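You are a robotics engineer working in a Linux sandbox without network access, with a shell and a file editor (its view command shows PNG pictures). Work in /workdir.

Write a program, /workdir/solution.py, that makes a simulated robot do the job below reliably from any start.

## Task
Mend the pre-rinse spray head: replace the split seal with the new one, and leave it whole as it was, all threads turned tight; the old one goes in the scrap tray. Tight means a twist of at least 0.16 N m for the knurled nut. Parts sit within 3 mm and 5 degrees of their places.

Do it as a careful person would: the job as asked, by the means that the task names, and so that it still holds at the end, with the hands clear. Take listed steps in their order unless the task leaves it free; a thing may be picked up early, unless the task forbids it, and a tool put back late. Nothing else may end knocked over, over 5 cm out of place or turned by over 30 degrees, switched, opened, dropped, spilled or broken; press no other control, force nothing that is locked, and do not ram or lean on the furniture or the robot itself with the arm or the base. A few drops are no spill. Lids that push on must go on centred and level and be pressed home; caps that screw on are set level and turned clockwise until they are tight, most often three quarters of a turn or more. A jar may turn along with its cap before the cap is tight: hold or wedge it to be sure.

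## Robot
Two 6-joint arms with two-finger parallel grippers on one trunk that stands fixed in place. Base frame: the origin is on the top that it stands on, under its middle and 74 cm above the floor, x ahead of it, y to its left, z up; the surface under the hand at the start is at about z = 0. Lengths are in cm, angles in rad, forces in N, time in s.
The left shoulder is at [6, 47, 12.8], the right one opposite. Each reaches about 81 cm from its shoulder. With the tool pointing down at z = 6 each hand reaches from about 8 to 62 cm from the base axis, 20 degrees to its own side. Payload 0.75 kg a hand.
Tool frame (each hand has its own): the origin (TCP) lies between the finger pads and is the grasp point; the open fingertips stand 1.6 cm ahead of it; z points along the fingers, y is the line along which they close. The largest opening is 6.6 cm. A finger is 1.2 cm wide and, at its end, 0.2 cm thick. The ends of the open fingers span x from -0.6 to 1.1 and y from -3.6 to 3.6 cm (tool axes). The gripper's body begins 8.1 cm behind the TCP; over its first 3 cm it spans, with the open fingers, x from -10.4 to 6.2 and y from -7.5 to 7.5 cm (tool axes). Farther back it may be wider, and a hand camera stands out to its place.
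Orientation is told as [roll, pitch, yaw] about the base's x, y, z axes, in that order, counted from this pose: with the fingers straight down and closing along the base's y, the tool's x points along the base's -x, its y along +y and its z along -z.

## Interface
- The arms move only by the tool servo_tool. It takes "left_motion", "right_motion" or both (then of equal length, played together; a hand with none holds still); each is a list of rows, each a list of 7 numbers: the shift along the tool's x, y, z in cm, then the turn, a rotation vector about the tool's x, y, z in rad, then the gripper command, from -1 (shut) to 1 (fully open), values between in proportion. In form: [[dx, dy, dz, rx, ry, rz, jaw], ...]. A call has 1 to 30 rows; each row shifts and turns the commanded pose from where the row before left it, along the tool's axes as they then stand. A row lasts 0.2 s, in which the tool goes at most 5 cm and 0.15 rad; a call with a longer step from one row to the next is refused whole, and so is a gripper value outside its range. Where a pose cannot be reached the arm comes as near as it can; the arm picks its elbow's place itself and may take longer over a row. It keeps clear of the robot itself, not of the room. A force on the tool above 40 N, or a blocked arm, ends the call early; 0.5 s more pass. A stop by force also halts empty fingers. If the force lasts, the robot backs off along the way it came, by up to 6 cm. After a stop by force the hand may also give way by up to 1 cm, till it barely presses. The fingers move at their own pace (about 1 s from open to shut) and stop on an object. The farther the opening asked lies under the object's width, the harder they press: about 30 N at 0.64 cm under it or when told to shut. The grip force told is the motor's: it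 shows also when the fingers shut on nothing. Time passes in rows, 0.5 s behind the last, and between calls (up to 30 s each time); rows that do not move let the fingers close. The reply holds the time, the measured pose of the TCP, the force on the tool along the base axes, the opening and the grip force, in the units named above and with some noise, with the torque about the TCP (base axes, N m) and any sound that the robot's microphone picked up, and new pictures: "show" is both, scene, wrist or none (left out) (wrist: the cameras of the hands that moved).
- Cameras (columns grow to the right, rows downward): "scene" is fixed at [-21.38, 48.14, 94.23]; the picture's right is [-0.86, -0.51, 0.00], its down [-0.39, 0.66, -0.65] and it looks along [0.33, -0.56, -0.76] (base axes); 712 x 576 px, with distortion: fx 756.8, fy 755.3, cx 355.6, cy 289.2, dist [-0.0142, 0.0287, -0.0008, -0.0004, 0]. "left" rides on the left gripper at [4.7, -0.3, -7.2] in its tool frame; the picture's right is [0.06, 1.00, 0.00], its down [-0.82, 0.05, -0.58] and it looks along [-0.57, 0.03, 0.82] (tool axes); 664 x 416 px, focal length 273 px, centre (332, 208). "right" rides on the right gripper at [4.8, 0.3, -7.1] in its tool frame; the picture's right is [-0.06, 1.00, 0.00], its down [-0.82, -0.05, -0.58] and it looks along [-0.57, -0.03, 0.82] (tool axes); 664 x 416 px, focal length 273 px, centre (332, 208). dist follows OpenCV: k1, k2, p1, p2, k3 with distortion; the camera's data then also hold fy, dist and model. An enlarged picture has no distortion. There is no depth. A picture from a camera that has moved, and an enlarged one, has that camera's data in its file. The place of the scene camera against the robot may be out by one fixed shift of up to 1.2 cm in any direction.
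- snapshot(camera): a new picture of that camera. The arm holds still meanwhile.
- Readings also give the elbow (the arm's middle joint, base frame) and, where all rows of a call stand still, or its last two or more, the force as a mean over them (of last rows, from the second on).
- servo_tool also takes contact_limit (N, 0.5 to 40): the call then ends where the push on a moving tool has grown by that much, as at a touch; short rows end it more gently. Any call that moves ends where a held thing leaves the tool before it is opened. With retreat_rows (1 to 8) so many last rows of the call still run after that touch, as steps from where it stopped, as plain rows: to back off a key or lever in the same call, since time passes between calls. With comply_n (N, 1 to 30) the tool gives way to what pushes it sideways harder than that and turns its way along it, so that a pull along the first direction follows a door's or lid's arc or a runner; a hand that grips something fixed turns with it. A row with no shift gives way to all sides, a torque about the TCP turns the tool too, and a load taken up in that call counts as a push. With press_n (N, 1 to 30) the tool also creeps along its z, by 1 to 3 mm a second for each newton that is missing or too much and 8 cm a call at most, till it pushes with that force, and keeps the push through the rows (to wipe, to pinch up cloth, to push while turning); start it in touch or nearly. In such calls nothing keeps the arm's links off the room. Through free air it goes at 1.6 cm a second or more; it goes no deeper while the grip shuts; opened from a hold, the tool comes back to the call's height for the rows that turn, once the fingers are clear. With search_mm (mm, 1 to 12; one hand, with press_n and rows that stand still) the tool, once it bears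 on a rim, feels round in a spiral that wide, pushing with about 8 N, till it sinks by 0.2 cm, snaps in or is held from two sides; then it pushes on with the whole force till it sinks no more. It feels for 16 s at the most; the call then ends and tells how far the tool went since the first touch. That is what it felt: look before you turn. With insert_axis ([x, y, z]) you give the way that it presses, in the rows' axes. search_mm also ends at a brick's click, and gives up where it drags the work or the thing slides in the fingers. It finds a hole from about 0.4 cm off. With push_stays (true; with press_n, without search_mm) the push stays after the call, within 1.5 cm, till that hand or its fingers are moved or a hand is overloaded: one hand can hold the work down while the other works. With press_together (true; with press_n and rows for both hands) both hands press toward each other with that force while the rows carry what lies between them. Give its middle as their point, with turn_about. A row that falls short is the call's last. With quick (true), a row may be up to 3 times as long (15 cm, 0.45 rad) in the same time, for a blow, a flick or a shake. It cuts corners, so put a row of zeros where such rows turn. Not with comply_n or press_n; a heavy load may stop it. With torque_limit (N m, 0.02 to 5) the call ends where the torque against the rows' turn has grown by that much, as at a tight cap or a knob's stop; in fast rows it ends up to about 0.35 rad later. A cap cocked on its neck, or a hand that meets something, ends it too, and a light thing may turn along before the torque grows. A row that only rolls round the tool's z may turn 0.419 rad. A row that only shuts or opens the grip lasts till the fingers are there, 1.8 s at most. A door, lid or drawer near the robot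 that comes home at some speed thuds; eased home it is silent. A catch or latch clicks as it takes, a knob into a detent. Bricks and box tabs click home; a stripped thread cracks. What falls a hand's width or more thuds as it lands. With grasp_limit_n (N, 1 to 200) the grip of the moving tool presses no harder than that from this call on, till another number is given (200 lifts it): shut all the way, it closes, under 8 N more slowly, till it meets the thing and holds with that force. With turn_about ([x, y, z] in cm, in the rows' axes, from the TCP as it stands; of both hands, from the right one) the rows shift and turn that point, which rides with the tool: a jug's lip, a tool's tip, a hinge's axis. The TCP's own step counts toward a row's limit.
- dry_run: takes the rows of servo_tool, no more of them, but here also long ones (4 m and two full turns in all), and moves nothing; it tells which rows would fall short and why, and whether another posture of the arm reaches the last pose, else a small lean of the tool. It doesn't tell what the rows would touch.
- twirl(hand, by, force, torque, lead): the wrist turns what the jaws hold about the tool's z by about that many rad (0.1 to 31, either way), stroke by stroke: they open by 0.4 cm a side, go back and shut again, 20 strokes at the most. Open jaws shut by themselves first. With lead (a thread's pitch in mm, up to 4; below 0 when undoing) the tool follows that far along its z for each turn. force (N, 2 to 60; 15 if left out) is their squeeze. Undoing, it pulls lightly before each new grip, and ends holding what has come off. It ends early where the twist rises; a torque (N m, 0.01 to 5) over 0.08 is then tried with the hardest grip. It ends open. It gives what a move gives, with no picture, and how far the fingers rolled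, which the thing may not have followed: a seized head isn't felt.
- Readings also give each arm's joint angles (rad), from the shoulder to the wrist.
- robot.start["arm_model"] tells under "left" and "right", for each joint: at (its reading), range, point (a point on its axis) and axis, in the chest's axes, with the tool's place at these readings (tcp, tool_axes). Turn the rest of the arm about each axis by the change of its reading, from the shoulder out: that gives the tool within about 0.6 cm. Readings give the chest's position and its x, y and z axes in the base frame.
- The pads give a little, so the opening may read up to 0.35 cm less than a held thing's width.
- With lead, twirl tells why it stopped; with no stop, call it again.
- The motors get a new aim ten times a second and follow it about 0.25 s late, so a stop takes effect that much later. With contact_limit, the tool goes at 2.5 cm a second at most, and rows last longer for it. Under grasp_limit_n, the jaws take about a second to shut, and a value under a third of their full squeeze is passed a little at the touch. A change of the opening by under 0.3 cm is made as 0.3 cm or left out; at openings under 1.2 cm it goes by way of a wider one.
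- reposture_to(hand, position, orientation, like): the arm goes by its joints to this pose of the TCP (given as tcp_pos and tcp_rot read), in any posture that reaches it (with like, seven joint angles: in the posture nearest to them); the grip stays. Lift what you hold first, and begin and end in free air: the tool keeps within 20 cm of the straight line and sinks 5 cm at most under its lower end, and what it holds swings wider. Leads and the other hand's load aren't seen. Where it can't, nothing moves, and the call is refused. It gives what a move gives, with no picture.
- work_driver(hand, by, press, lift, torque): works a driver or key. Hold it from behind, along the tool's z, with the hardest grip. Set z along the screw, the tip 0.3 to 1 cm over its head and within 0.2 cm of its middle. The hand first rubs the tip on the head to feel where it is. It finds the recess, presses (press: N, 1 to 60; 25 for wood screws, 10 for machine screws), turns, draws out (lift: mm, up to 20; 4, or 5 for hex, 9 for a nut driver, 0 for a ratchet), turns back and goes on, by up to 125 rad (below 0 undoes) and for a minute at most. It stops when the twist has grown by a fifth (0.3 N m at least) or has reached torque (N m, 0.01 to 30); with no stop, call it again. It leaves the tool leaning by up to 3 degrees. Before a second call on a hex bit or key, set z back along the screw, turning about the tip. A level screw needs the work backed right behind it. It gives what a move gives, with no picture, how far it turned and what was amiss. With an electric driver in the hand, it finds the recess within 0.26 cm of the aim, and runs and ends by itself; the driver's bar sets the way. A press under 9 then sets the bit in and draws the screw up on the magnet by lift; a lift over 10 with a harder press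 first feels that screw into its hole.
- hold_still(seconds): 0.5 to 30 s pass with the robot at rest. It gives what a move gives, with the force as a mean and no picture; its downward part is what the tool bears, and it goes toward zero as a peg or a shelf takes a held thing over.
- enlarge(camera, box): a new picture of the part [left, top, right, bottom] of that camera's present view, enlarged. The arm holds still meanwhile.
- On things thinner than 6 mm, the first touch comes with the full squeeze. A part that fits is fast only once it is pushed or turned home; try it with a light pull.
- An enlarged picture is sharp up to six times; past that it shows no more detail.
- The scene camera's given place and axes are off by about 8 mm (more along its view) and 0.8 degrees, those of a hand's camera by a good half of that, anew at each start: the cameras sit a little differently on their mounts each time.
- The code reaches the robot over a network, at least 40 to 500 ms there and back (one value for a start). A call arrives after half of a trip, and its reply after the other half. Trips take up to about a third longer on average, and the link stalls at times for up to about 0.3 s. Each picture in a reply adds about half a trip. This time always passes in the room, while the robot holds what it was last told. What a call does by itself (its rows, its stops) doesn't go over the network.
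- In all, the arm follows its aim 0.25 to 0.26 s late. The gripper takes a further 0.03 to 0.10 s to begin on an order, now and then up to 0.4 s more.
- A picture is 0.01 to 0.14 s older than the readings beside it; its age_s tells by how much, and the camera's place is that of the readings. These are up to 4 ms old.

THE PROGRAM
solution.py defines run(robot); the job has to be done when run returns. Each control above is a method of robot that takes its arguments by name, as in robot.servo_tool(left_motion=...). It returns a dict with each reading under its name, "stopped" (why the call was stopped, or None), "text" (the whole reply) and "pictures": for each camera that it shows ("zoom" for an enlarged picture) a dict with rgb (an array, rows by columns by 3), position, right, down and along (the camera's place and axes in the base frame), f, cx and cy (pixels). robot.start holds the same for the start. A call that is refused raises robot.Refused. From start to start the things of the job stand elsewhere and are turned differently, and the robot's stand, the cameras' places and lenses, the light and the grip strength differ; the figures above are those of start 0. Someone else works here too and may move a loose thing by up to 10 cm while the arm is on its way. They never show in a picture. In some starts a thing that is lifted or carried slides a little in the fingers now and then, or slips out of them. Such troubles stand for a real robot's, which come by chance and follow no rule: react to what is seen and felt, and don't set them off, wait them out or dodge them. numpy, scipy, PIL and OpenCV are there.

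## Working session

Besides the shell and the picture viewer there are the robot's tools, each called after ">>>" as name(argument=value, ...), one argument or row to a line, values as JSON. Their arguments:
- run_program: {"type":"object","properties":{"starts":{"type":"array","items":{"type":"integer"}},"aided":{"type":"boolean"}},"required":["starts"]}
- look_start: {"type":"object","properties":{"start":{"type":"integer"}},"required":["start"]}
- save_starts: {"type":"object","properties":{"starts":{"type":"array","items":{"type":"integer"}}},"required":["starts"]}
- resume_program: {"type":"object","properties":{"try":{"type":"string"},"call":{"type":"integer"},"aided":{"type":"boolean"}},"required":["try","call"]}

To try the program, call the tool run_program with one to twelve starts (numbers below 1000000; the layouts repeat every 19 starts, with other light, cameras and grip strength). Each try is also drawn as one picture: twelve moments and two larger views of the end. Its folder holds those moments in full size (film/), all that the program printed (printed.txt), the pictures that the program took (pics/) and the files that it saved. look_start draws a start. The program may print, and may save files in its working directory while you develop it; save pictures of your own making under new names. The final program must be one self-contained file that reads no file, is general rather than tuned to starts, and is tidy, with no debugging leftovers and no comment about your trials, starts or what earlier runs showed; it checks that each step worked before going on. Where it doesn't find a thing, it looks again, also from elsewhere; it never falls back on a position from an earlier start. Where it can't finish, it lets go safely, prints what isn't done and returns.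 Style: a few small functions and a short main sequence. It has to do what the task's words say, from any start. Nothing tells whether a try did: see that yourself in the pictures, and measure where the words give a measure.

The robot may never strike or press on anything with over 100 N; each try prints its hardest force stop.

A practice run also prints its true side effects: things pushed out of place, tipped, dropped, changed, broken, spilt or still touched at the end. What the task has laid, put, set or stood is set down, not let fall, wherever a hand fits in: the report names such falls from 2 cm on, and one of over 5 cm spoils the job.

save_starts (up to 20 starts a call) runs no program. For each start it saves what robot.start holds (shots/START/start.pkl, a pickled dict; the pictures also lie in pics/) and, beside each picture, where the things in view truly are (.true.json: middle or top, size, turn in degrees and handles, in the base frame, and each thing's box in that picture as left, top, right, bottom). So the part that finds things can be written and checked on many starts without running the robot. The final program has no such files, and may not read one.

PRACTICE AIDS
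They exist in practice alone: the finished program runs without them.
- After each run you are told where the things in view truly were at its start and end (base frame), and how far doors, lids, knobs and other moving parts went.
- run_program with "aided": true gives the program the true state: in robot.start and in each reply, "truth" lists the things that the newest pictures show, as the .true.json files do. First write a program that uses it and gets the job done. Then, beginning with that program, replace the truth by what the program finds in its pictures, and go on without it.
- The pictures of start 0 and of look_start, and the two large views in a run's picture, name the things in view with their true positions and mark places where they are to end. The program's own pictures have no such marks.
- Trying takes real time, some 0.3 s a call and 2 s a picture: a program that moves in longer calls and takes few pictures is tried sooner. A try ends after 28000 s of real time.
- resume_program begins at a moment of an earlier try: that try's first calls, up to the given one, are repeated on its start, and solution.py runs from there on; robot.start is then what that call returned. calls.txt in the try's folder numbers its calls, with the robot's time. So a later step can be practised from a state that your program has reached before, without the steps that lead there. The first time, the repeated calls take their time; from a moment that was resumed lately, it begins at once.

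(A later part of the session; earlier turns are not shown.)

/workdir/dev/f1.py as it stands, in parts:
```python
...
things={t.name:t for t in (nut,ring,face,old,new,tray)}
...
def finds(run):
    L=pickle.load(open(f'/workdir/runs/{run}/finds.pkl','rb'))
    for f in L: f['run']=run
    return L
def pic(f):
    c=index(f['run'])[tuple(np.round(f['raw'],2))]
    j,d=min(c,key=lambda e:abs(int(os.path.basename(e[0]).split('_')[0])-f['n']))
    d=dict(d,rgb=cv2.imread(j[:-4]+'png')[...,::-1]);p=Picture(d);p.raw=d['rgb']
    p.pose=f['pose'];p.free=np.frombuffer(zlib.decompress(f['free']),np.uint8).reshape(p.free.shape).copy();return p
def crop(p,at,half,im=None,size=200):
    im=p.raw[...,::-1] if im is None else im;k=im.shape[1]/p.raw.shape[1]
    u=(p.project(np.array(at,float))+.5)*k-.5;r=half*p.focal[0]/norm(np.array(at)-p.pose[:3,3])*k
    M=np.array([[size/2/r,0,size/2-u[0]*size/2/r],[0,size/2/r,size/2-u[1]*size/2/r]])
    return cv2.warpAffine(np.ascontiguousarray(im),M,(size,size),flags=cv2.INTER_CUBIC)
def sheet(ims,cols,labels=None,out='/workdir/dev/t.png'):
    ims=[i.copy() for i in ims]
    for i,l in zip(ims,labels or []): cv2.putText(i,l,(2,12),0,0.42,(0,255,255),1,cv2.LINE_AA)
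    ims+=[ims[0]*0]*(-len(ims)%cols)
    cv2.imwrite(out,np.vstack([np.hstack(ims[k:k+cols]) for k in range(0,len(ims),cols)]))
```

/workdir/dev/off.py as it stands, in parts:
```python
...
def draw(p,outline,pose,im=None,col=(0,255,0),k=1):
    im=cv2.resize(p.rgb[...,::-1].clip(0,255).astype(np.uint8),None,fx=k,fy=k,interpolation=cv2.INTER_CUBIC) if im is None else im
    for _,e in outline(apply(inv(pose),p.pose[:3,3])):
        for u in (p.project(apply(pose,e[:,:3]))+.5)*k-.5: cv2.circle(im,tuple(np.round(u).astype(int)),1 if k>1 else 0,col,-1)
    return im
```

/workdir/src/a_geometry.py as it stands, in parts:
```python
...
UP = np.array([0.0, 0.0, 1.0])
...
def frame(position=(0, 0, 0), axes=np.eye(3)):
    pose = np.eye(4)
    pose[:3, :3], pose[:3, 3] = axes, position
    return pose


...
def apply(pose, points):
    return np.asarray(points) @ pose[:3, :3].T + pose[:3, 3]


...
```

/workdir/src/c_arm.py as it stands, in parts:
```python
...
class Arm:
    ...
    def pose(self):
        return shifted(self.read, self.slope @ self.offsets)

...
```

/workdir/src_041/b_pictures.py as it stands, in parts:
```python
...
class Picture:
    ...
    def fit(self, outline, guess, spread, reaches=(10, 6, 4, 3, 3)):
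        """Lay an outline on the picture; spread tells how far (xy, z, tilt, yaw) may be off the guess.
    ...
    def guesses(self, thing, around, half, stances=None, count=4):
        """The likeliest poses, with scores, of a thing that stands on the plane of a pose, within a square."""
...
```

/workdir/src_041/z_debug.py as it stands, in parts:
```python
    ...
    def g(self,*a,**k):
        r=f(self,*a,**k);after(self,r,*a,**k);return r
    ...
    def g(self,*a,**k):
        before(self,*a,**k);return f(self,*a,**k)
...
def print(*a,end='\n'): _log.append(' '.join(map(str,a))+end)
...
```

>>> run_program(
  starts=[50,56,58,61,62,63,64,65,66,67,68,69],
  aided=true,
)

```text
start 50: the program ran to its end; ended at 1044 s after 728 calls; force stops 0; side effects: none; picture: runs/046_start50/film.png
truly, at the start (base frame, cm): new seal middle [20.1, -10.7, 0.5], turned -40.0 degrees; spray face middle [27.5, -13.0, 8.4], turned -90.0 degrees; bumper ring middle [27.5, -13.0, 7.7], turned -90.0 degrees; knurled nut middle [27.5, -13.0, 9.9], turned -90.0 degrees; spray scrap top [24.1, 15.1, 0.4], turned -77.0 degrees; scrap tray middle [24.1, 15.1, 1.3], turned -77.0 degrees; leaflet middle [60.9, -7.3, 13.3], turned -96.0 degrees
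truly, at the end (base frame, cm): spray face middle [27.5, -13.0, 8.4], turned -98.0 degrees; bumper ring middle [27.5, -13.0, 7.7], turned -85.0 degrees; knurled nut middle [27.5, -13.0, 9.9], turned 106.0 degrees; split seal middle [24.0, 15.3, 0.9], turned -76.0 degrees; spray scrap top [24.1, 15.1, 0.4], turned -77.0 degrees; scrap tray middle [24.1, 15.1, 1.3], turned -77.0 degrees
The spray head is mended.

start 56: the program ran to its end; ended at 820 s after 668 calls; force stops 0; side effects: none; picture: runs/046_start56/film.png
truly, at the start (base frame, cm): new seal middle [16.0, -20.8, 0.5], turned 78.0 degrees; spray face middle [22.5, -13.0, 8.4], turned -90.0 degrees; bumper ring middle [22.5, -13.0, 7.7], turned -90.0 degrees; knurled nut middle [22.5, -13.0, 9.9], turned -90.0 degrees; spray scrap top [20.6, 10.9, 0.4], turned -56.0 degrees; leaflet middle [62.2, -6.6, 13.3], turned -89.0 degrees; tap spares box middle [61.5, -59.0, 5.0], turned -95.0 degrees
truly, at the end (base frame, cm): spray face middle [22.5, -13.0, 8.4], turned -93.0 degrees; bumper ring middle [22.5, -13.0, 7.7], turned -91.0 degrees; knurled nut middle [22.5, -13.0, 9.9], turned 88.0 degrees; split seal middle [20.6, 10.9, 0.9], turned -90.0 degrees; spray scrap top [20.6, 10.9, 0.4], turned -56.0 degrees; tap spares box middle [61.5, -59.0, 5.0], turned -95.0 degrees
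The spray head is mended.

start 58: the program ran to its end; ended at 897 s after 711 calls; force stops 0; side effects: none; picture: runs/046_start58/film.png
truly, at the start (base frame, cm): new seal middle [10.2, -14.7, 0.5], turned 115.0 degrees; spray face middle [12.5, 7.0, 8.4], turned -90.0 degrees; bumper ring middle [12.5, 7.0, 7.7], turned -90.0 degrees; knurled nut middle [12.5, 7.0, 9.9], turned -90.0 degrees; tap spares box middle [51.5, -39.0, 5.0], turned -95.0 degrees; leaflet middle [45.2, 11.0, 13.3], turned -106.0 degrees
truly, at the end (base frame, cm): spray face middle [12.6, 7.0, 8.4], turned -85.0 degrees; bumper ring middle [12.5, 7.0, 7.7], turned -89.0 degrees; knurled nut middle [12.5, 7.0, 9.9], turned 105.0 degrees; tap spares box middle [51.5, -39.0, 5.0], turned -95.0 degrees; scrap tray middle [3.6, 24.9, 1.3], turned -74.0 degrees; leaflet middle [45.2, 11.0, 13.3], turned -106.0 degrees
The spray head is mended.

start 61: the program ran to its end; ended at 988 s after 751 calls; force stops 0; side effects: none; picture: runs/046_start61/film.png
truly, at the start (base frame, cm): new seal middle [30.7, -15.0, 0.5], turned 177.0 degrees; spray face middle [22.5, 7.0, 8.4], turned -90.0 degrees; bumper ring middle [22.5, 7.0, 7.7], turned -90.0 degrees; knurled nut middle [22.5, 7.0, 9.9], turned -90.0 degrees; spray scrap top [27.4, 20.9, 0.4], turned -109.0 degrees; scrap tray middle [27.4, 20.9, 1.3], turned -109.0 degrees; leaflet middle [55.2, -4.4, 13.3], turned -99.0 degrees
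truly, at the end (base frame, cm): spray face middle [22.5, 7.0, 8.4], turned -97.0 degrees; bumper ring middle [22.5, 7.0, 7.7], turned -86.0 degrees; knurled nut middle [22.5, 7.0, 9.9], turned 91.0 degrees; split seal middle [27.3, 20.9, 0.9], turned -101.0 degrees; spray scrap top [27.4, 20.9, 0.4], turned -109.0 degrees; scrap tray middle [27.4, 20.9, 1.3], turned -109.0 degrees; tap spares box middle [61.5, -39.0, 5.0], turned -95.0 degrees
The spray head is mended.

start 62: the program ran to its end; ended at 991 s after 768 calls; force stops 0; side effects: none; picture: runs/046_start62/film.png
truly, at the start (base frame, cm): new seal middle [11.9, -28.9, 0.5], turned 62.0 degrees; spray face middle [12.5, -8.0, 8.4], turned -90.0 degrees; bumper ring middle [12.5, -8.0, 7.7], turned -90.0 degrees; knurled nut middle [12.5, -8.0, 9.9], turned -90.0 degrees; spray scrap top [15.2, 8.3, 0.4], turned -104.0 degrees
truly, at the end (base frame, cm): spray face middle [12.5, -8.0, 8.4], turned -100.0 degrees; bumper ring middle [12.5, -8.0, 7.7], turned -95.0 degrees; knurled nut middle [12.5, -8.0, 9.9], turned 71.0 degrees; split seal middle [15.2, 8.4, 0.9], turned -105.0 degrees; spray scrap top [15.2, 8.3, 0.4], turned -104.0 degrees; tap spares box middle [51.5, -54.0, 5.0], turned -95.0 degrees
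Again, since the place for the split seal isn't free.
The spray head is mended.

start 63: the program ran to its end; ended at 782 s after 671 calls; force stops 0; side effects: none; picture: runs/046_start63/film.png
truly, at the start (base frame, cm): new seal middle [5.5, -11.7, 0.5], turned 90.0 degrees; spray face middle [12.5, 2.0, 8.4], turned -90.0 degrees; bumper ring middle [12.5, 2.0, 7.7], turned -90.0 degrees; knurled nut middle [12.5, 2.0, 9.9], turned -90.0 degrees; spray scrap top [6.4, 22.8, 0.4], turned -96.0 degrees; tap spares box middle [51.5, -44.0, 5.0], turned -95.0 degrees; scrap tray middle [6.4, 22.8, 1.3], turned -96.0 degrees; leaflet middle [44.4, -4.4, 13.3], turned -80.0 degrees
truly, at the end (base frame, cm): spray face middle [12.5, 2.1, 8.4], turned -80.0 degrees; bumper ring middle [12.5, 2.0, 7.7], turned -96.0 degrees; knurled nut middle [12.5, 2.0, 9.9], turned 24.0 degrees; split seal middle [7.1, 22.7, 0.9], turned -90.0 degrees; spray scrap top [6.5, 22.7, 0.4], turned -96.0 degrees; tap spares box middle [51.5, -44.0, 5.0], turned -95.0 degrees; scrap tray middle [6.5, 22.7, 1.3], turned -96.0 degrees
Again, since the spray face is no longer under the hand.
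Again, since the spray face wasn't where it was last seen.
The spray head is mended.

start 64: the program ran to its end; ended at 1014 s after 677 calls; force stops 0; side effects: none; picture: runs/046_start64/film.png
truly, at the start (base frame, cm): new seal middle [10.6, -21.4, 0.5], turned -161.0 degrees; spray face middle [22.5, 2.0, 8.4], turned -90.0 degrees; bumper ring middle [22.5, 2.0, 7.7], turned -90.0 degrees; knurled nut middle [22.5, 2.0, 9.9], turned -90.0 degrees; spray scrap top [14.6, 22.5, 0.4], turned -87.0 degrees; leaflet middle [57.9, -2.9, 13.3], turned -96.0 degrees; scrap tray middle [14.6, 22.5, 1.3], turned -87.0 degrees
truly, at the end (base frame, cm): spray face middle [22.5, 2.1, 8.4], turned -90.0 degrees; bumper ring middle [22.5, 2.0, 7.7], turned -91.0 degrees; knurled nut middle [22.5, 2.0, 9.9], turned 96.0 degrees; split seal middle [14.4, 22.6, 0.9], turned -103.0 degrees; spray scrap top [14.6, 22.5, 0.4], turned -87.0 degrees; tap spares box middle [61.5, -44.0, 5.0], turned -95.0 degrees; scrap tray middle [14.6, 22.5, 1.3], turned -87.0 degrees
The spray head is mended.

start 65: the program ran to its end; ended at 1003 s after 835 calls; force stops 0; side effects: none; picture: runs/046_start65/film.png
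truly, at the start (base frame, cm): new seal middle [29.5, -17.4, 0.5], turned 41.0 degrees; spray face middle [27.5, -8.0, 8.4], turned -90.0 degrees; bumper ring middle [27.5, -8.0, 7.7], turned -90.0 degrees; knurled nut middle [27.5, -8.0, 9.9], turned -90.0 degrees; spray scrap top [35.7, 22.9, 0.4], turned -97.0 degrees; scrap tray middle [35.7, 22.9, 1.3], turned -97.0 degrees; leaflet middle [66.7, 0.0, 13.3], turned -93.0 degrees
truly, at the end (base frame, cm): spray face middle [27.4, -8.0, 8.4], turned -81.0 degrees; bumper ring middle [27.5, -8.0, 7.7], turned -81.0 degrees; knurled nut middle [27.5, -8.0, 9.9], turned -153.0 degrees; split seal middle [35.3, 23.1, 0.9], turned -104.0 degrees; spray scrap top [35.7, 22.9, 0.4], turned -97.0 degrees; scrap tray middle [35.7, 22.9, 1.3], turned -97.0 degrees
Again, since the knurled nut slipped out of the fingers.
The spray head is mended.

start 66: the program ran to its end; ended at 796 s after 681 calls; force stops 0; side effects: none; picture: runs/046_start66/film.png
truly, at the start (base frame, cm): new seal middle [30.3, -14.0, 0.5], turned 179.0 degrees; spray face middle [27.5, -3.0, 8.4], turned -90.0 degrees; bumper ring middle [27.5, -3.0, 7.7], turned -90.0 degrees; knurled nut middle [27.5, -3.0, 9.9], turned -90.0 degrees; spray scrap top [18.2, 11.6, 0.4], turned -53.0 degrees; scrap tray middle [18.2, 11.6, 1.3], turned -53.0 degrees; leaflet middle [58.4, 5.7, 13.3], turned -102.0 degrees
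truly, at the end (base frame, cm): spray face middle [27.5, -3.1, 8.4], turned -155.0 degrees; bumper ring middle [27.5, -3.0, 7.7], turned -87.0 degrees; knurled nut middle [27.5, -3.0, 9.9], turned 88.0 degrees; split seal middle [18.0, 11.8, 0.9], turned -101.0 degrees; spray scrap top [18.2, 11.6, 0.4], turned -53.0 degrees
Again, since the spray face wasn't where it was last seen.
The spray head is mended.

start 67: the program ran to its end; ended at 895 s after 661 calls; force stops 0; side effects: none; picture: runs/046_start67/film.png
truly, at the start (base frame, cm): new seal middle [15.8, -15.7, 0.5], turned -110.0 degrees; spray face middle [22.5, -13.0, 8.4], turned -90.0 degrees; bumper ring middle [22.5, -13.0, 7.7], turned -90.0 degrees; knurled nut middle [22.5, -13.0, 9.9], turned -90.0 degrees; spray scrap top [16.1, 6.0, 0.4], turned -91.0 degrees
truly, at the end (base frame, cm): spray face middle [22.6, -13.0, 8.4], turned -94.0 degrees; bumper ring middle [22.5, -13.0, 7.7], turned -88.0 degrees; knurled nut middle [22.5, -13.0, 9.9], turned 90.0 degrees; split seal middle [16.0, 6.1, 0.9], turned -88.0 degrees; spray scrap top [16.1, 6.0, 0.4], turned -91.0 degrees; tap spares box middle [61.5, -59.0, 5.0], turned -95.0 degrees
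The spray head is mended.

start 68: the program ran to its end; ended at 820 s after 680 calls; force stops 0; side effects: none; picture: runs/046_start68/film.png
truly, at the start (base frame, cm): new seal middle [23.6, -19.6, 0.5], turned -61.0 degrees; spray face middle [12.5, -3.0, 8.4], turned -90.0 degrees; bumper ring middle [12.5, -3.0, 7.7], turned -90.0 degrees; knurled nut middle [12.5, -3.0, 9.9], turned -90.0 degrees; spray scrap top [7.9, 26.0, 0.4], turned -105.0 degrees; leaflet middle [51.1, -8.9, 13.3], turned -92.0 degrees; scrap tray middle [7.9, 26.0, 1.3], turned -105.0 degrees
truly, at the end (base frame, cm): spray face middle [12.5, -3.1, 8.4], turned -92.0 degrees; bumper ring middle [12.5, -3.0, 7.7], turned -89.0 degrees; knurled nut middle [12.5, -3.0, 9.9], turned 77.0 degrees; split seal middle [7.9, 26.0, 0.9], turned -75.0 degrees; spray scrap top [7.9, 25.8, 0.4], turned -105.0 degrees; tap spares box middle [51.5, -49.0, 5.0], turned -95.0 degrees; scrap tray middle [7.9, 25.8, 1.3], turned -105.0 degrees
The spray head is mended.

start 69: the program ran to its end; ended at 1030 s after 749 calls; force stops 0; side effects: none; picture: runs/046_start69/film.png
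truly, at the start (base frame, cm): new seal middle [20.1, -10.7, 0.5], turned -40.0 degrees; spray face middle [27.5, -13.0, 8.4], turned -90.0 degrees; bumper ring middle [27.5, -13.0, 7.7], turned -90.0 degrees; knurled nut middle [27.5, -13.0, 9.9], turned -90.0 degrees; spray scrap top [24.1, 15.1, 0.4], turned -77.0 degrees; scrap tray middle [24.1, 15.1, 1.3], turned -77.0 degrees; leaflet middle [60.9, -7.3, 13.3], turned -96.0 degrees
truly, at the end (base frame, cm): spray face middle [27.5, -13.0, 8.4], turned -149.0 degrees; bumper ring middle [27.5, -13.0, 7.7], turned -89.0 degrees; knurled nut middle [27.5, -13.0, 9.9], turned 32.0 degrees; split seal middle [24.0, 15.1, 0.9], turned -90.0 degrees; spray scrap top [24.1, 15.1, 0.4], turned -77.0 degrees; scrap tray middle [24.1, 15.1, 1.3], turned -77.0 degrees
Again, since the place for the bumper ring isn't free.
Again, since the spray face wasn't where it was last seen.
The spray head is mended.
```

```bash
cd /workdir && for s in 63 66 69; do echo "== $s"; grep -n "Again, since the spray face" -B6 -A7 runs/046_start$s/log.txt | cut -c1-150; done; for s in 62 69; do echo "== $s"; grep -n "isn't free" -B3 -A3 runs/046_start$s/log.txt | cut -c1-150; done; grep -n "sight split" runs/046_start58/log.txt | tail -1;  grep -n "held new" runs/046_start5[06]/log.txt | cut -c1-150
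```

```text
== 63
92-   fitted new seal True 1.0 [ 0.05  0.02 -0.13  0.1  -0.47  0.  ]
93-  find left spray face [342 394s]
94-   sight spray face True 0.88 [24.38 10.31 -0.14] tilt 0.1 5.0 z 16.1  true [24.4, 11.1, 0.5] tilt 0
95-  pick left spray face [347 400s]
96-   sight spray face True 1.0 [24.35 10.27 -0.02] tilt 0.2 30.0 z 6.0  true [24.4, 11.1, 0.5] tilt 0
97-   sight spray face False 0.0 [24.35 10.27 -0.02] tilt 0.2 30.0 z 3.1  true [24.3, 19.2, 0.5] tilt 0
98:Again, since the spray face is no longer under the hand.
99-  find left spray face [355 408s]
100-   grasp [-1.05  0.  ]
101-   sight spray face False 0.42 [24.35 10.27 -0.02] tilt 0.2 30.0 z 15.8  true [24.3, 19.2, 0.5] tilt 0
102:Again, since the spray face wasn't where it was last seen.
103-  find left spray face [362 419s]
104-   grasp [-0.17  0.  ]
105-   sight spray face True 0.79 [24.42 18.51 -0.1 ] tilt 0.0 10.0 z 15.7  true [24.3, 19.2, 0.5] tilt 0
106-  pick left spray face [365 422s]
107-   sight spray face True 1.0 [24.37 18.44  0.  ] tilt 0.3 32.0 z 5.9  true [24.3, 19.2, 0.5] tilt 0
108-   sight spray face True 1.0 [24.34 18.43  0.01] tilt 0.4 32.0 z 3.0  true [24.3, 19.2, 0.5] tilt 0
109-   creep False [-0.07  0.1  -0.07] F [-6.2, 9.9, 0.1]
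== 66
51-  lay_down right spray face [228 281s]
52-   place [ 21.8 -24.7   0. ] 0
53-   held spray face 0.99 [0.37 0.   1.77] [ 0.94 -1.09] w 4.6 bel [ 21.3  -24.95  14.7 ]  true [20.7, -25.6, 14.8] tilt 1
54-   creep False [ 0.09  0.13 -0.08] F [-5.9, -7.6, 0.5]
55-  find right spray face [241 296s]
56-   sight spray face False 0.58 [ 21.86 -24.58  -0.08] tilt 1.3 30.0 z 15.8  true [21.4, -25.3, 0.5] tilt 0
57:Again, since the spray face wasn't where it was last seen.
58-  find right spray face [245 301s]
59-   grasp [1.05 0.  ]
60-   sight spray face True 0.79 [ 22.03 -24.76  -0.02] tilt 0.3 40.0 z 15.9  true [21.4, -25.3, 0.5] tilt 0
61-  find left split seal [252 311s]
62-   reg 0.93 err [ 0.3   0.92  0.14  1.03 -1.06  2.62] z 16.1
63-   reg 0.93 err [ 0.3   0.87  0.13  1.14 -1.07  2.43] z 14.1
64-   fitted split seal True 0.93 [0. 0. 0. 0. 0. 0.]
== 69
55-  lay_down right spray face [239 332s]
56-   place [17.2 -3.5  0. ] 0
57-   held spray face 0.98 [0.16 0.   1.73] [ 1.48 -1.59] w 4.59 bel [17.1  -3.5  14.84]  true [16.8, -2.6, 14.9] tilt 2
58-   creep False [ 0.05  0.03 -0.09] F [-1.6, -14.5, 4.2]
59-  find right spray face [254 351s]
60-   sight spray face False 0.58 [17.25 -3.42  0.12] tilt 0.2 31.0 z 16.4  true [16.9, -2.4, 0.5] tilt 0
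61:Again, since the spray face wasn't where it was last seen.
62-  find right spray face [260 360s]
63-   grasp [-1.05  0.  ]
64-   sight spray face True 0.71 [17.05 -3.15 -0.18] tilt 0.1 45.0 z 15.7  true [16.9, -2.4, 0.5] tilt 0
65-  find right split seal [264 368s]
66-   reg 0.94 err [ 0.32 -1.89  0.31 -1.32  3.2   2.84] z 16.0
67-   reg 0.94 err [ 0.33 -1.9   0.28 -1.3   3.16  2.78] z 14.4
68-   fitted split seal True 0.94 [0. 0. 0. 0. 0. 0.]
== 62
68-  lay_down right split seal [302 392s]
69-   place [22.6  1.5  0. ] 0
70-   held split seal 0.88 [ 0.07 -0.02  2.47] [1.55 0.49] w 1.72 bel [22.6   1.57 13.98]  true [21.4, 1.2, 14.2] tilt 1
71:Again, since the place for the split seal isn't free.
72-  lay_down right split seal [307 397s]
73-   place [27.1  0.   0. ] 0
74-   held split seal 0.9 [ 0.05 -0.01  2.48] [ 2.95 -0.39] w 1.72 bel [26.84  0.08 14.15]  true [25.7, -0.2, 14.4] tilt 2
== 69
35-  lay_down right bumper ring [194 277s]
36-   place [23.2 -0.5  0. ] 0
37-   held bumper ring 1.0 [0.16 0.08 3.11] [ 2.85 -2.59] w 5.73 bel [22.98 -0.47 14.53]  true [22.7, 0.4, 14.6] tilt 3
38:Again, since the place for the bumper ring isn't free.
39-  lay_down right bumper ring [198 284s]
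40-   place [ 29.2 -29.    0. ] 0
41-   held bumper ring 1.0 [0.16 0.08 3.11] [ 2.88 -2.6 ] w 5.73 bel [ 28.81 -29.12  14.6 ]  true [28.9, -28.2, 14.6] tilt 3
156:   sight split seal True 0.94 [ 3.69 23.71 -0.13] tilt 0.1 0.0 z 15.8  true [3.6, 25.0, 0.9] tilt 0
runs/046_start50/log.txt:98:   held new seal 0.96 [0.54 0.01 1.63] [-11.12  -0.21] w 1.72 bel [ 28.8  -13.02  14.86]  true [27.6, -13.0, 14.7] tilt 10
runs/046_start50/log.txt:99:   held new seal 0.96 [0.54 0.02 1.62] [-11.16  -0.73] w 1.72 bel [ 28.78 -13.01  11.42]  true [27.5, -13.0, 11.3] tilt 2
runs/046_start50/log.txt:100:   held new seal 0.98 [0.55 0.02 1.62] [-10.81  -1.05] w 3.4 bel [ 28.93 -13.     8.96]  true [27.7, -12.9, 8.9] tilt 2
runs/046_start56/log.txt:100:   held new seal 0.98 [0.56 0.02 1.66] [-10.07   0.19] w 1.71 bel [ 23.41 -12.43  14.91]  true [22.4, -13.2, 14.8] tilt 9
runs/046_start56/log.txt:101:   held new seal 0.96 [0.57 0.02 1.64] [-10.34   0.47] w 1.71 bel [ 23.65 -12.3   11.28]  true [22.6, -13.0, 11.2] tilt 1
runs/046_start56/log.txt:102:   held new seal 0.98 [0.56 0.01 1.69] [-9.87 -0.13] w 3.47 bel [ 23.76 -12.31   8.84]  true [22.7, -13.0, 8.8] tilt 1
```

```bash
cd /workdir && cat dev/f1.py; cat > dev/f9.py <<'E'
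from dev.f1 import *
import glob,os
ims=[];lab=[];ms=[]
for run in sorted(glob.glob('runs/04[236]_*')):
    run=os.path.basename(run)
    for f in finds(run):
        if f['name']=='spray face' and f['args'][2] and f['truth'] and f['truth'][0]['centre'][2]<1:
            try:p=pic(f)
            except Exception as e: continue
            if p.pose[2,3]<18: continue
            around,half,_=f['args'];t=things['spray face']
            G=p.guesses(t,around,half,t.rests)
            fits=[(s,)+p.fit(t.outline,g,(0.5,.3,.015,0.2),(5,4,3,2,2)) for s,g in G[:3]]
            s,q,m=max(fits,key=lambda e:e[2]);ms.append(m)
            if m<0.76:
                c=apply(q,UP*.5);ims+=[crop(p,c,4,size=200),crop(p,c,4,draw(p,t.outline,q,k=3),size=200)];lab+=[f"{run[4:]} {f['n']}",f'{m:.2f} s{s:.2f}']
print(np.sort(ms).round(2));sheet(ims[:36],6,lab)
E
python3 -m dev.f9
```

```text
from dev.off import *
import pickle,sys,zlib,json,glob,os
things={t.name:t for t in (nut,ring,face,old,new,tray)}
_idx={}
def index(run):
    if run not in _idx:
        _idx[run]={}
        for j in glob.glob(f'/workdir/runs/{run}/pics/*.json'):
            if 'true' in j: continue
            d=json.load(open(j));_idx[run].setdefault(tuple(np.round(d['position'],2)),[]).append((j,d))
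    return _idx[run]
def finds(run):
    L=pickle.load(open(f'/workdir/runs/{run}/finds.pkl','rb'))
    for f in L: f['run']=run
    return L
def pic(f):
    c=index(f['run'])[tuple(np.round(f['raw'],2))]
    j,d=min(c,key=lambda e:abs(int(os.path.basename(e[0]).split('_')[0])-f['n']))
    d=dict(d,rgb=cv2.imread(j[:-4]+'png')[...,::-1]);p=Picture(d);p.raw=d['rgb']
    p.pose=f['pose'];p.free=np.frombuffer(zlib.decompress(f['free']),np.uint8).reshape(p.free.shape).copy();return p
def crop(p,at,half,im=None,size=200):
    im=p.raw[...,::-1] if im is None else im;k=im.shape[1]/p.raw.shape[1]
    u=(p.project(np.array(at,float))+.5)*k-.5;r=half*p.focal[0]/norm(np.array(at)-p.pose[:3,3])*k
    M=np.array([[size/2/r,0,size/2-u[0]*size/2/r],[0,size/2/r,size/2-u[1]*size/2/r]])
    return cv2.warpAffine(np.ascontiguousarray(im),M,(size,size),flags=cv2.INTER_CUBIC)
def sheet(ims,cols,labels=None,out='/workdir/dev/t.png'):
    ims=[i.copy() for i in ims]
    for i,l in zip(ims,labels or []): cv2.putText(i,l,(2,12),0,0.42,(0,255,255),1,cv2.LINE_AA)
    ims+=[ims[0]*0]*(-len(ims)%cols)
    cv2.imwrite(out,np.vstack([np.hstack(ims[k:k+cols]) for k in range(0,len(ims),cols)]))
[0.27 0.29 0.29 0.29 0.29 0.29 0.3  0.31 0.31 0.31 0.33 0.33 0.33 0.33 0.33 0.33 0.33 0.35 0.35 0.38 0.38 0.38 0.4  0.4  0.42 0.42 0.42 0.44 0.45 0.46 0.46 0.46 0.47 0.48 0.5  0.5  0.51 0.58 0.6
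 0.67 0.69 0.71 0.71 0.71 0.73 0.73 0.75 0.77 0.77 0.77 0.79 0.79 0.81 0.81 0.83 0.83 0.83 0.83 0.83 0.83 0.83 0.85 0.85 0.85 0.88 0.88 0.9  0.9  0.96 0.98 1.   1.  ]
```

View /workdir/dev/t.png

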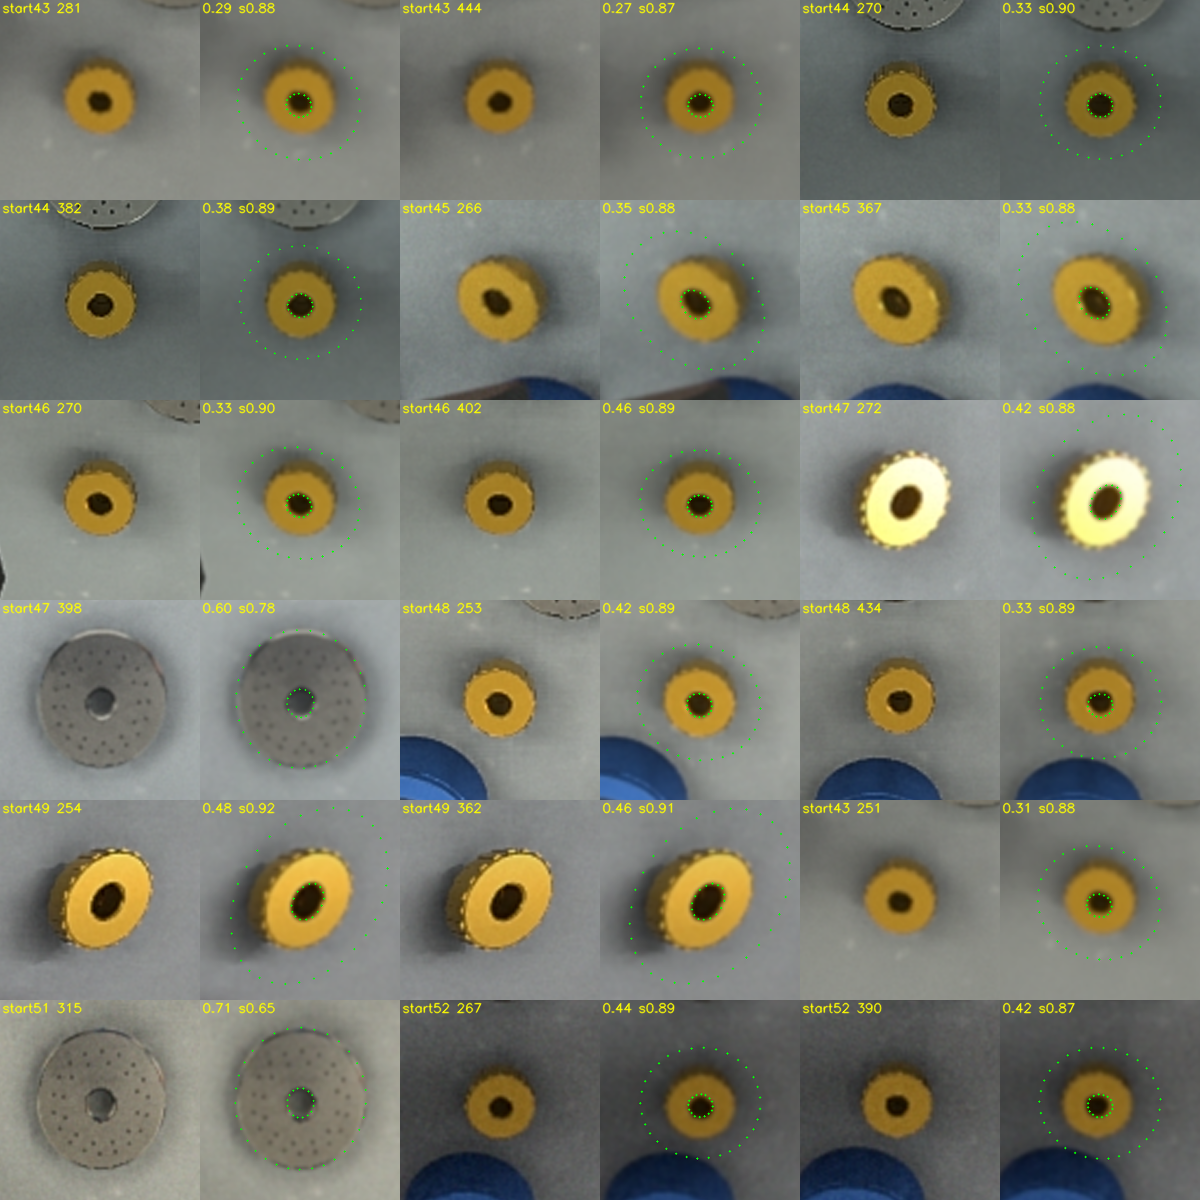

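```bash
cd /workdir && cat > dev/f9.py <<'E'
from dev.f1 import *
import glob,os
ims=[];lab=[];ms=[];data=[]
t=things['spray face']
for run in sorted(glob.glob('runs/04[0236]_*')):
    run=os.path.basename(run)
    L=finds(run)
    for i,f in enumerate(L):
        if f['name']=='spray face' and f['args'][2] and f['truth'] and f['truth'][0]['centre'][2]<1:
            try:p=pic(f)
            except Exception as e: continue
            if p.pose[2,3]<18: continue
            # offset between belief and truth from any accepted find
            o=[g['result'][:2,3]-g['truth'][0]['centre'][:2] for g in L if g['result'] is not None and g['truth'] and g['name']=='bumper ring' and g['truth'][0]['centre'][2]<3]
            c=np.r_[np.median(o,0)+f['truth'][0]['centre'][:2],0]
            G=p.guesses(t,frame(c),2,t.rests)
            if not G: continue
            fits=[(s,)+p.fit(t.outline,g,(0.5,.3,.015,0.2),(5,4,3,2,2)) for s,g in G[:3]]
            s,q,m=max(fits,key=lambda e:e[2]);ms.append(m);data.append((run,i,c,m))
            if m<0.76:
                c=apply(q,UP*.5);ims+=[crop(p,c,4,size=200),crop(p,c,4,draw(p,t.outline,q,k=3),size=200)];lab+=[f"{run[4:]} {f['n']}",f'{m:.2f} s{s:.2f} d{norm(c-p.pose[:3,3]):.0f}']
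print(np.sort(ms).round(2));sheet(ims[:36],6,lab);pickle.dump(data,open('dev/faces.pkl','wb'))
E
python3 -m dev.f9
```

```text
[0.14 0.58 0.62 0.62 0.62 0.65 0.65 0.65 0.65 0.67 0.69 0.69 0.69 0.69 0.71 0.71 0.71 0.71 0.71 0.71 0.71 0.71 0.73 0.73 0.73 0.73 0.75 0.75 0.75 0.77 0.77 0.77 0.77 0.77 0.77 0.77 0.79 0.79 0.79
 0.79 0.79 0.81 0.81 0.81 0.81 0.83 0.83 0.83 0.83 0.83 0.83 0.83 0.83 0.83 0.83 0.85 0.85 0.85 0.85 0.85 0.85 0.85 0.85 0.88 0.88 0.88 0.88 0.88 0.88 0.88 0.9  0.9  0.9  0.92 0.92 0.92 0.92 0.94
 0.95 0.96 0.96 0.98 1.   1.   1.  ]
```

View /workdir/dev/t.png

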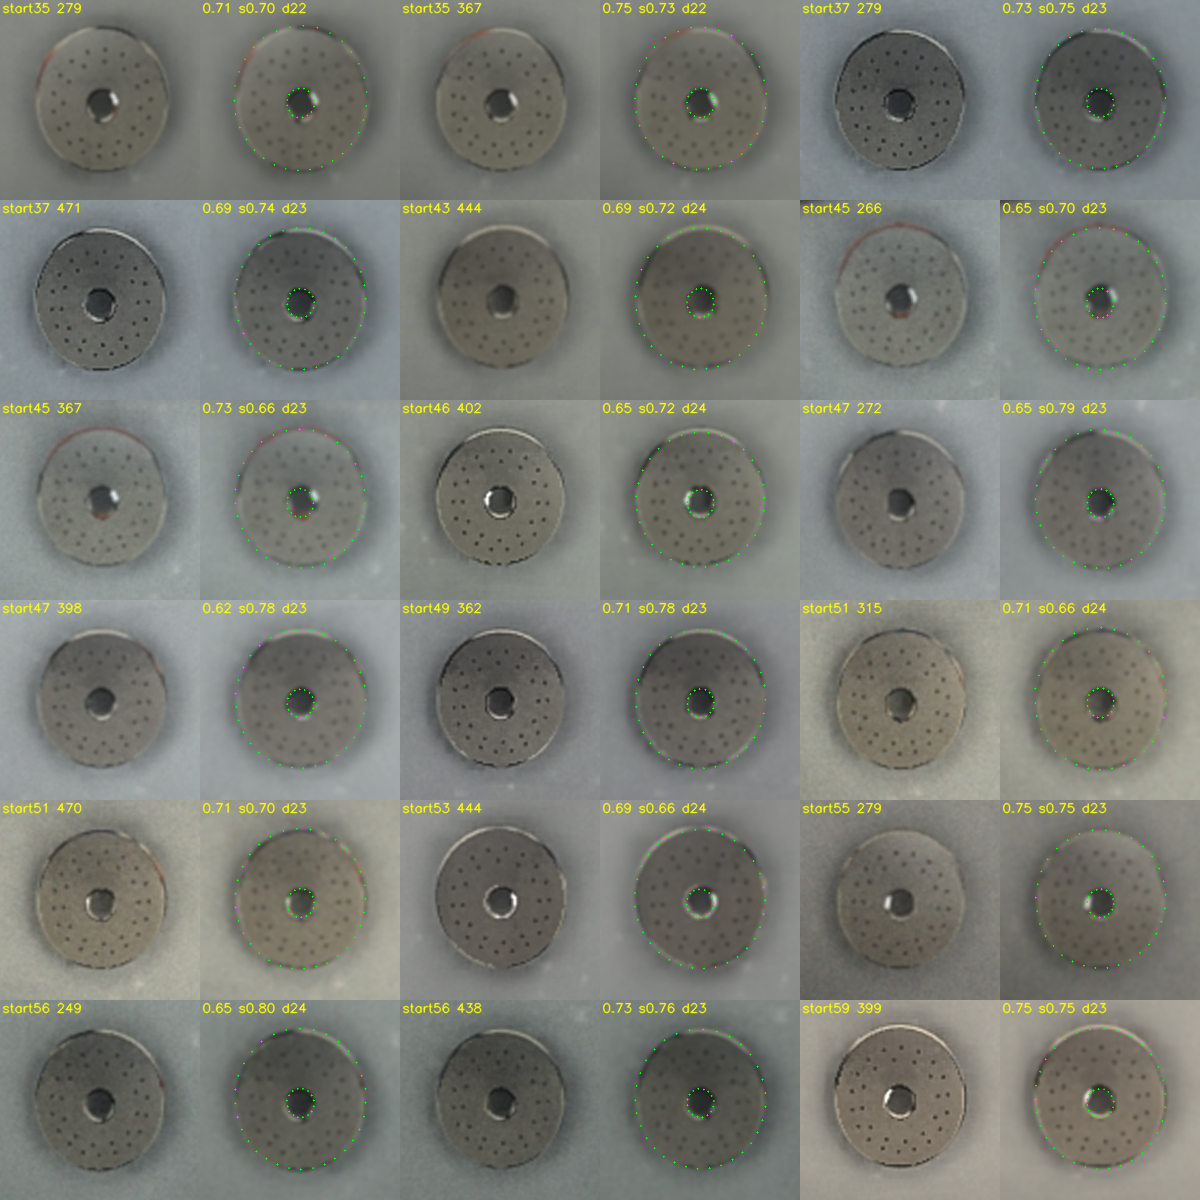

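>>> run_program(
  starts=[70,71,72,73,74,75,76,77,78,79,80,81],
  aided=true,
)

```text
start 70: the program ran to its end; ended at 1063 s after 736 calls; force stops 0; side effects: none; picture: runs/047_start70/film.png
truly, at the start (base frame, cm): new seal middle [13.5, -11.2, 0.5], turned -158.0 degrees; spray face middle [32.5, -8.0, 8.4], turned -90.0 degrees; bumper ring middle [32.5, -8.0, 7.7], turned -90.0 degrees; knurled nut middle [32.5, -8.0, 9.9], turned -90.0 degrees; spray scrap top [22.9, 5.4, 0.4], turned -120.0 degrees; scrap tray middle [22.9, 5.4, 1.3], turned -120.0 degrees; leaflet middle [59.5, -14.4, 13.3], turned -107.0 degrees
truly, at the end (base frame, cm): spray face middle [32.5, -8.0, 8.4], turned -84.0 degrees; bumper ring middle [32.5, -8.0, 7.7], turned -90.0 degrees; knurled nut middle [32.5, -8.0, 9.9], turned 70.0 degrees; split seal middle [22.8, 5.6, 0.9], turned -88.0 degrees; spray scrap top [22.9, 5.4, 0.4], turned -120.0 degrees
Again, since the scrap tray wasn't where it was last seen.
The spray head is mended.

start 71: the program ran to its end; ended at 954 s after 722 calls; force stops 0; side effects: none; picture: runs/047_start71/film.png
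truly, at the start (base frame, cm): new seal middle [12.6, -9.2, 0.5], turned 152.0 degrees; spray face middle [22.5, 2.0, 8.4], turned -90.0 degrees; bumper ring middle [22.5, 2.0, 7.7], turned -90.0 degrees; knurled nut middle [22.5, 2.0, 9.9], turned -90.0 degrees; spray scrap top [19.7, 31.0, 0.4], turned -116.0 degrees; scrap tray middle [19.7, 31.0, 1.3], turned -116.0 degrees; leaflet middle [56.7, 3.6, 13.3], turned -87.0 degrees
truly, at the end (base frame, cm): spray face middle [22.5, 2.1, 8.4], turned -94.0 degrees; bumper ring middle [22.5, 2.0, 7.7], turned -93.0 degrees; knurled nut middle [22.5, 2.0, 9.9], turned 32.0 degrees; split seal middle [19.6, 31.1, 0.9], turned -90.0 degrees; spray scrap top [19.7, 31.0, 0.4], turned -116.0 degrees; scrap tray middle [19.7, 31.0, 1.3], turned -116.0 degrees; tap spares box middle [61.5, -44.0, 5.0], turned -95.0 degrees
The spray head is mended.

start 72: the program ran to its end; ended at 1080 s after 743 calls; force stops 0; side effects: none; picture: runs/047_start72/film.png
truly, at the start (base frame, cm): new seal middle [12.0, -19.2, 0.5], turned -101.0 degrees; spray face middle [17.5, -8.0, 8.4], turned -90.0 degrees; bumper ring middle [17.5, -8.0, 7.7], turned -90.0 degrees; knurled nut middle [17.5, -8.0, 9.9], turned -90.0 degrees; spray scrap top [24.5, 8.8, 0.4], turned -62.0 degrees; scrap tray middle [24.5, 8.8, 1.3], turned -62.0 degrees; tap spares box middle [56.5, -54.0, 5.0], turned -95.0 degrees; leaflet middle [52.5, -15.8, 13.3], turned -105.0 degrees
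truly, at the end (base frame, cm): spray face middle [17.5, -8.0, 8.4], turned -88.0 degrees; bumper ring middle [17.5, -8.0, 7.7], turned -87.0 degrees; knurled nut middle [17.5, -8.0, 9.9], turned 89.0 degrees; split seal middle [24.4, 8.8, 0.9], turned -68.0 degrees; spray scrap top [24.5, 8.8, 0.4], turned -62.0 degrees; tap spares box middle [56.5, -54.0, 5.0], turned -95.0 degrees
The spray head is mended.

start 73: the program ran to its end; ended at 876 s after 683 calls; force stops 0; side effects: none; picture: runs/047_start73/film.png
truly, at the start (base frame, cm): new seal middle [33.6, 8.1, 0.5], turned 70.0 degrees; spray face middle [22.5, 2.0, 8.4], turned -90.0 degrees; bumper ring middle [22.5, 2.0, 7.7], turned -90.0 degrees; knurled nut middle [22.5, 2.0, 9.9], turned -90.0 degrees; spray scrap top [10.4, 15.5, 0.4], turned -88.0 degrees; scrap tray middle [10.4, 15.5, 1.3], turned -88.0 degrees; leaflet middle [59.7, 12.5, 13.3], turned -97.0 degrees; tap spares box middle [61.5, -44.0, 5.0], turned -95.0 degrees
truly, at the end (base frame, cm): spray face middle [22.5, 2.1, 8.4], turned -94.0 degrees; bumper ring middle [22.5, 2.0, 7.7], turned -89.0 degrees; knurled nut middle [22.5, 2.0, 9.9], turned 98.0 degrees; split seal middle [10.2, 15.8, 0.9], turned -91.0 degrees; spray scrap top [10.4, 15.5, 0.4], turned -88.0 degrees; tap spares box middle [61.5, -44.0, 5.0], turned -95.0 degrees
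The spray head is mended.

start 74: the program ran to its end; ended at 914 s after 679 calls; force stops 0; side effects: none; picture: runs/047_start74/film.png
truly, at the start (base frame, cm): new seal middle [7.6, -13.5, 0.5], turned 163.0 degrees; spray face middle [12.5, 7.0, 8.4], turned -90.0 degrees; bumper ring middle [12.5, 7.0, 7.7], turned -90.0 degrees; knurled nut middle [12.5, 7.0, 9.9], turned -90.0 degrees; spray scrap top [11.9, 25.7, 0.4], turned -106.0 degrees; leaflet middle [44.4, 13.4, 13.3], turned -104.0 degrees; tap spares box middle [51.5, -39.0, 5.0], turned -95.0 degrees; scrap tray middle [11.9, 25.7, 1.3], turned -106.0 degrees
truly, at the end (base frame, cm): spray face middle [12.5, 7.0, 8.4], turned -87.0 degrees; bumper ring middle [12.5, 7.0, 7.7], turned -89.0 degrees; knurled nut middle [12.5, 7.0, 9.9], turned 102.0 degrees; split seal middle [12.0, 25.7, 0.9], turned -101.0 degrees; spray scrap top [11.9, 25.7, 0.4], turned -106.0 degrees; tap spares box middle [51.5, -39.0, 5.0], turned -95.0 degrees; scrap tray middle [11.9, 25.7, 1.3], turned -106.0 degrees; leaflet middle [44.4, 13.4, 13.3], turned -104.0 degrees
Again, since the scrap tray wasn't where it was last seen.
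The spray head is mended.

start 75: the program ran to its end; ended at 1075 s after 702 calls; force stops 0; side effects: none; picture: runs/047_start75/film.png
truly, at the start (base frame, cm): new seal middle [16.0, -20.8, 0.5], turned 78.0 degrees; spray face middle [22.5, -13.0, 8.4], turned -90.0 degrees; bumper ring middle [22.5, -13.0, 7.7], turned -90.0 degrees; knurled nut middle [22.5, -13.0, 9.9], turned -90.0 degrees; spray scrap top [20.6, 10.9, 0.4], turned -56.0 degrees; tap spares box middle [61.5, -59.0, 5.0], turned -95.0 degrees
truly, at the end (base frame, cm): spray face middle [22.4, -13.0, 8.4], turned -90.0 degrees; bumper ring middle [22.5, -13.0, 7.7], turned -88.0 degrees; knurled nut middle [22.5, -13.0, 9.9], turned 78.0 degrees; split seal middle [20.6, 10.9, 0.9], turned -104.0 degrees; spray scrap top [20.6, 10.9, 0.4], turned -56.0 degrees; tap spares box middle [61.5, -59.0, 5.0], turned -95.0 degrees
The spray head is mended.

start 76: the program ran to its end; ended at 1225 s after 763 calls; force stops 0; side effects: none; picture: runs/047_start76/film.png
truly, at the start (base frame, cm): new seal middle [6.5, -14.9, 0.5], turned -117.0 degrees; spray face middle [17.5, -8.0, 8.4], turned -90.0 degrees; bumper ring middle [17.5, -8.0, 7.7], turned -90.0 degrees; knurled nut middle [17.5, -8.0, 9.9], turned -90.0 degrees; spray scrap top [15.1, 6.9, 0.4], turned -110.0 degrees; tap spares box middle [56.5, -54.0, 5.0], turned -95.0 degrees; leaflet middle [53.6, -8.1, 13.3], turned -86.0 degrees
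truly, at the end (base frame, cm): spray face middle [17.6, -8.0, 8.4], turned -89.0 degrees; bumper ring middle [17.5, -8.0, 7.7], turned -89.0 degrees; knurled nut middle [17.5, -8.0, 9.9], turned 113.0 degrees; split seal middle [14.9, 6.9, 0.9], turned -104.0 degrees; spray scrap top [15.1, 6.9, 0.4], turned -110.0 degrees; tap spares box middle [56.5, -54.0, 5.0], turned -95.0 degrees
Again, since the split seal slipped out of the fingers.
Again, since the knurled nut is no longer under the hand.
The spray head is mended.

start 77: the program ran to its end; ended at 830 s after 730 calls; force stops 0; side effects: none; picture: runs/047_start77/film.png
truly, at the start (base frame, cm): new seal middle [10.2, -14.7, 0.5], turned 115.0 degrees; spray face middle [12.5, 7.0, 8.4], turned -90.0 degrees; bumper ring middle [12.5, 7.0, 7.7], turned -90.0 degrees; knurled nut middle [12.5, 7.0, 9.9], turned -90.0 degrees; spray scrap top [3.6, 24.9, 0.4], turned -74.0 degrees; tap spares box middle [51.5, -39.0, 5.0], turned -95.0 degrees; leaflet middle [45.2, 11.0, 13.3], turned -106.0 degrees
truly, at the end (base frame, cm): spray face middle [12.5, 7.1, 8.4], turned -106.0 degrees; bumper ring middle [12.5, 7.0, 7.7], turned -91.0 degrees; knurled nut middle [12.5, 7.0, 9.9], turned 51.0 degrees; split seal middle [3.6, 25.0, 0.9], turned -90.0 degrees; spray scrap top [3.6, 24.9, 0.4], turned -74.0 degrees; tap spares box middle [51.5, -39.0, 5.0], turned -95.0 degrees; scrap tray middle [3.6, 24.9, 1.3], turned -74.0 degrees; leaflet middle [45.2, 11.0, 13.3], turned -106.0 degrees
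The spray head is mended.

start 78: the program ran to its end; ended at 1040 s after 714 calls; force stops 0; side effects: none; picture: runs/047_start78/film.png
truly, at the start (base frame, cm): new seal middle [14.7, -24.7, 0.5], turned 139.0 degrees; spray face middle [12.5, -8.0, 8.4], turned -90.0 degrees; bumper ring middle [12.5, -8.0, 7.7], turned -90.0 degrees; knurled nut middle [12.5, -8.0, 9.9], turned -90.0 degrees; spray scrap top [16.7, 8.6, 0.4], turned -112.0 degrees
truly, at the end (base frame, cm): spray face middle [12.5, -8.1, 8.4], turned -86.0 degrees; bumper ring middle [12.5, -8.0, 7.7], turned -83.0 degrees; knurled nut middle [12.5, -8.0, 9.9], turned 90.0 degrees; split seal middle [16.5, 8.7, 0.9], turned -74.0 degrees; spray scrap top [16.7, 8.6, 0.4], turned -112.0 degrees; tap spares box middle [51.5, -54.0, 5.0], turned -95.0 degrees
Again, since the knurled nut is no longer under the hand.
The spray head is mended.

start 79: the program ran to its end; ended at 719 s after 536 calls; force stops 8, the hardest at 54 N; side effects: none; picture: runs/047_start79/film.png
truly, at the start (base frame, cm): new seal middle [25.4, -6.5, 0.5], turned 41.0 degrees; spray face middle [17.5, -3.0, 8.4], turned -90.0 degrees; bumper ring middle [17.5, -3.0, 7.7], turned -90.0 degrees; knurled nut middle [17.5, -3.0, 9.9], turned -90.0 degrees; spray scrap top [13.7, 11.7, 0.4], turned -74.0 degrees; leaflet middle [46.2, -8.4, 13.3], turned -75.0 degrees; scrap tray middle [13.7, 11.7, 1.3], turned -74.0 degrees
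truly, at the end (base frame, cm): new seal middle [26.5, -5.0, 0.5], turned 61.0 degrees; spray face middle [21.2, -25.3, 0.5], turned -89.0 degrees; bumper ring middle [13.5, -16.6, 1.7], turned -90.0 degrees; knurled nut middle [24.7, -7.3, 1.2], turned -126.0 degrees; split seal middle [13.7, 11.6, 0.9], turned -80.0 degrees; spray scrap top [13.7, 11.7, 0.4], turned -74.0 degrees; tap spares box middle [56.5, -49.0, 5.0], turned -95.0 degrees
Again, since the knurled nut slipped out of the fingers.
Again, since stopped in row 1 (right hand): the force on the tool passed its lim
Again, since the new seal is no longer under the hand.
Again, since the new seal may be at a place that was ruled out.
Stopped, since the same step went amiss again and again. Not done: fit the new s

start 80: the program ran to its end; ended at 1039 s after 767 calls; force stops 0; side effects: none; picture: runs/047_start80/film.png
truly, at the start (base frame, cm): new seal middle [30.7, -15.0, 0.5], turned 177.0 degrees; spray face middle [22.5, 7.0, 8.4], turned -90.0 degrees; bumper ring middle [22.5, 7.0, 7.7], turned -90.0 degrees; knurled nut middle [22.5, 7.0, 9.9], turned -90.0 degrees; spray scrap top [27.4, 20.9, 0.4], turned -109.0 degrees; scrap tray middle [27.4, 20.9, 1.3], turned -109.0 degrees; leaflet middle [55.2, -4.3, 13.3], turned -99.0 degrees
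truly, at the end (base frame, cm): spray face middle [22.6, 7.0, 8.4], turned -98.0 degrees; bumper ring middle [22.5, 7.0, 7.7], turned -75.0 degrees; knurled nut middle [22.5, 7.0, 9.9], turned 113.0 degrees; split seal middle [27.6, 20.7, 0.9], turned -84.0 degrees; spray scrap top [27.7, 20.7, 0.4], turned -112.0 degrees; scrap tray middle [27.7, 20.7, 1.3], turned -112.0 degrees; tap spares box middle [61.5, -39.0, 5.0], turned -95.0 degrees
The spray head is mended.

start 81: the program ran to its end; ended at 894 s after 732 calls; force stops 0; side effects: none; picture: runs/047_start81/film.png
truly, at the start (base frame, cm): new seal middle [11.9, -28.9, 0.5], turned 62.0 degrees; spray face middle [12.5, -8.0, 8.4], turned -90.0 degrees; bumper ring middle [12.5, -8.0, 7.7], turned -90.0 degrees; knurled nut middle [12.5, -8.0, 9.9], turned -90.0 degrees; spray scrap top [15.2, 8.3, 0.4], turned -105.0 degrees; tap spares box middle [51.5, -54.0, 5.0], turned -95.0 degrees; leaflet middle [47.4, -4.0, 13.3], turned -106.0 degrees
truly, at the end (base frame, cm): spray face middle [12.6, -8.1, 8.4], turned -100.0 degrees; bumper ring middle [12.5, -8.0, 7.7], turned -145.0 degrees; knurled nut middle [12.5, -8.0, 9.9], turned 56.0 degrees; split seal middle [15.2, 8.2, 0.9], turned -104.0 degrees; spray scrap top [15.2, 8.3, 0.4], turned -105.0 degrees; tap spares box middle [51.5, -54.0, 5.0], turned -95.0 degrees
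Again, since the bumper ring is no longer under the hand.
The spray head is mended.
```

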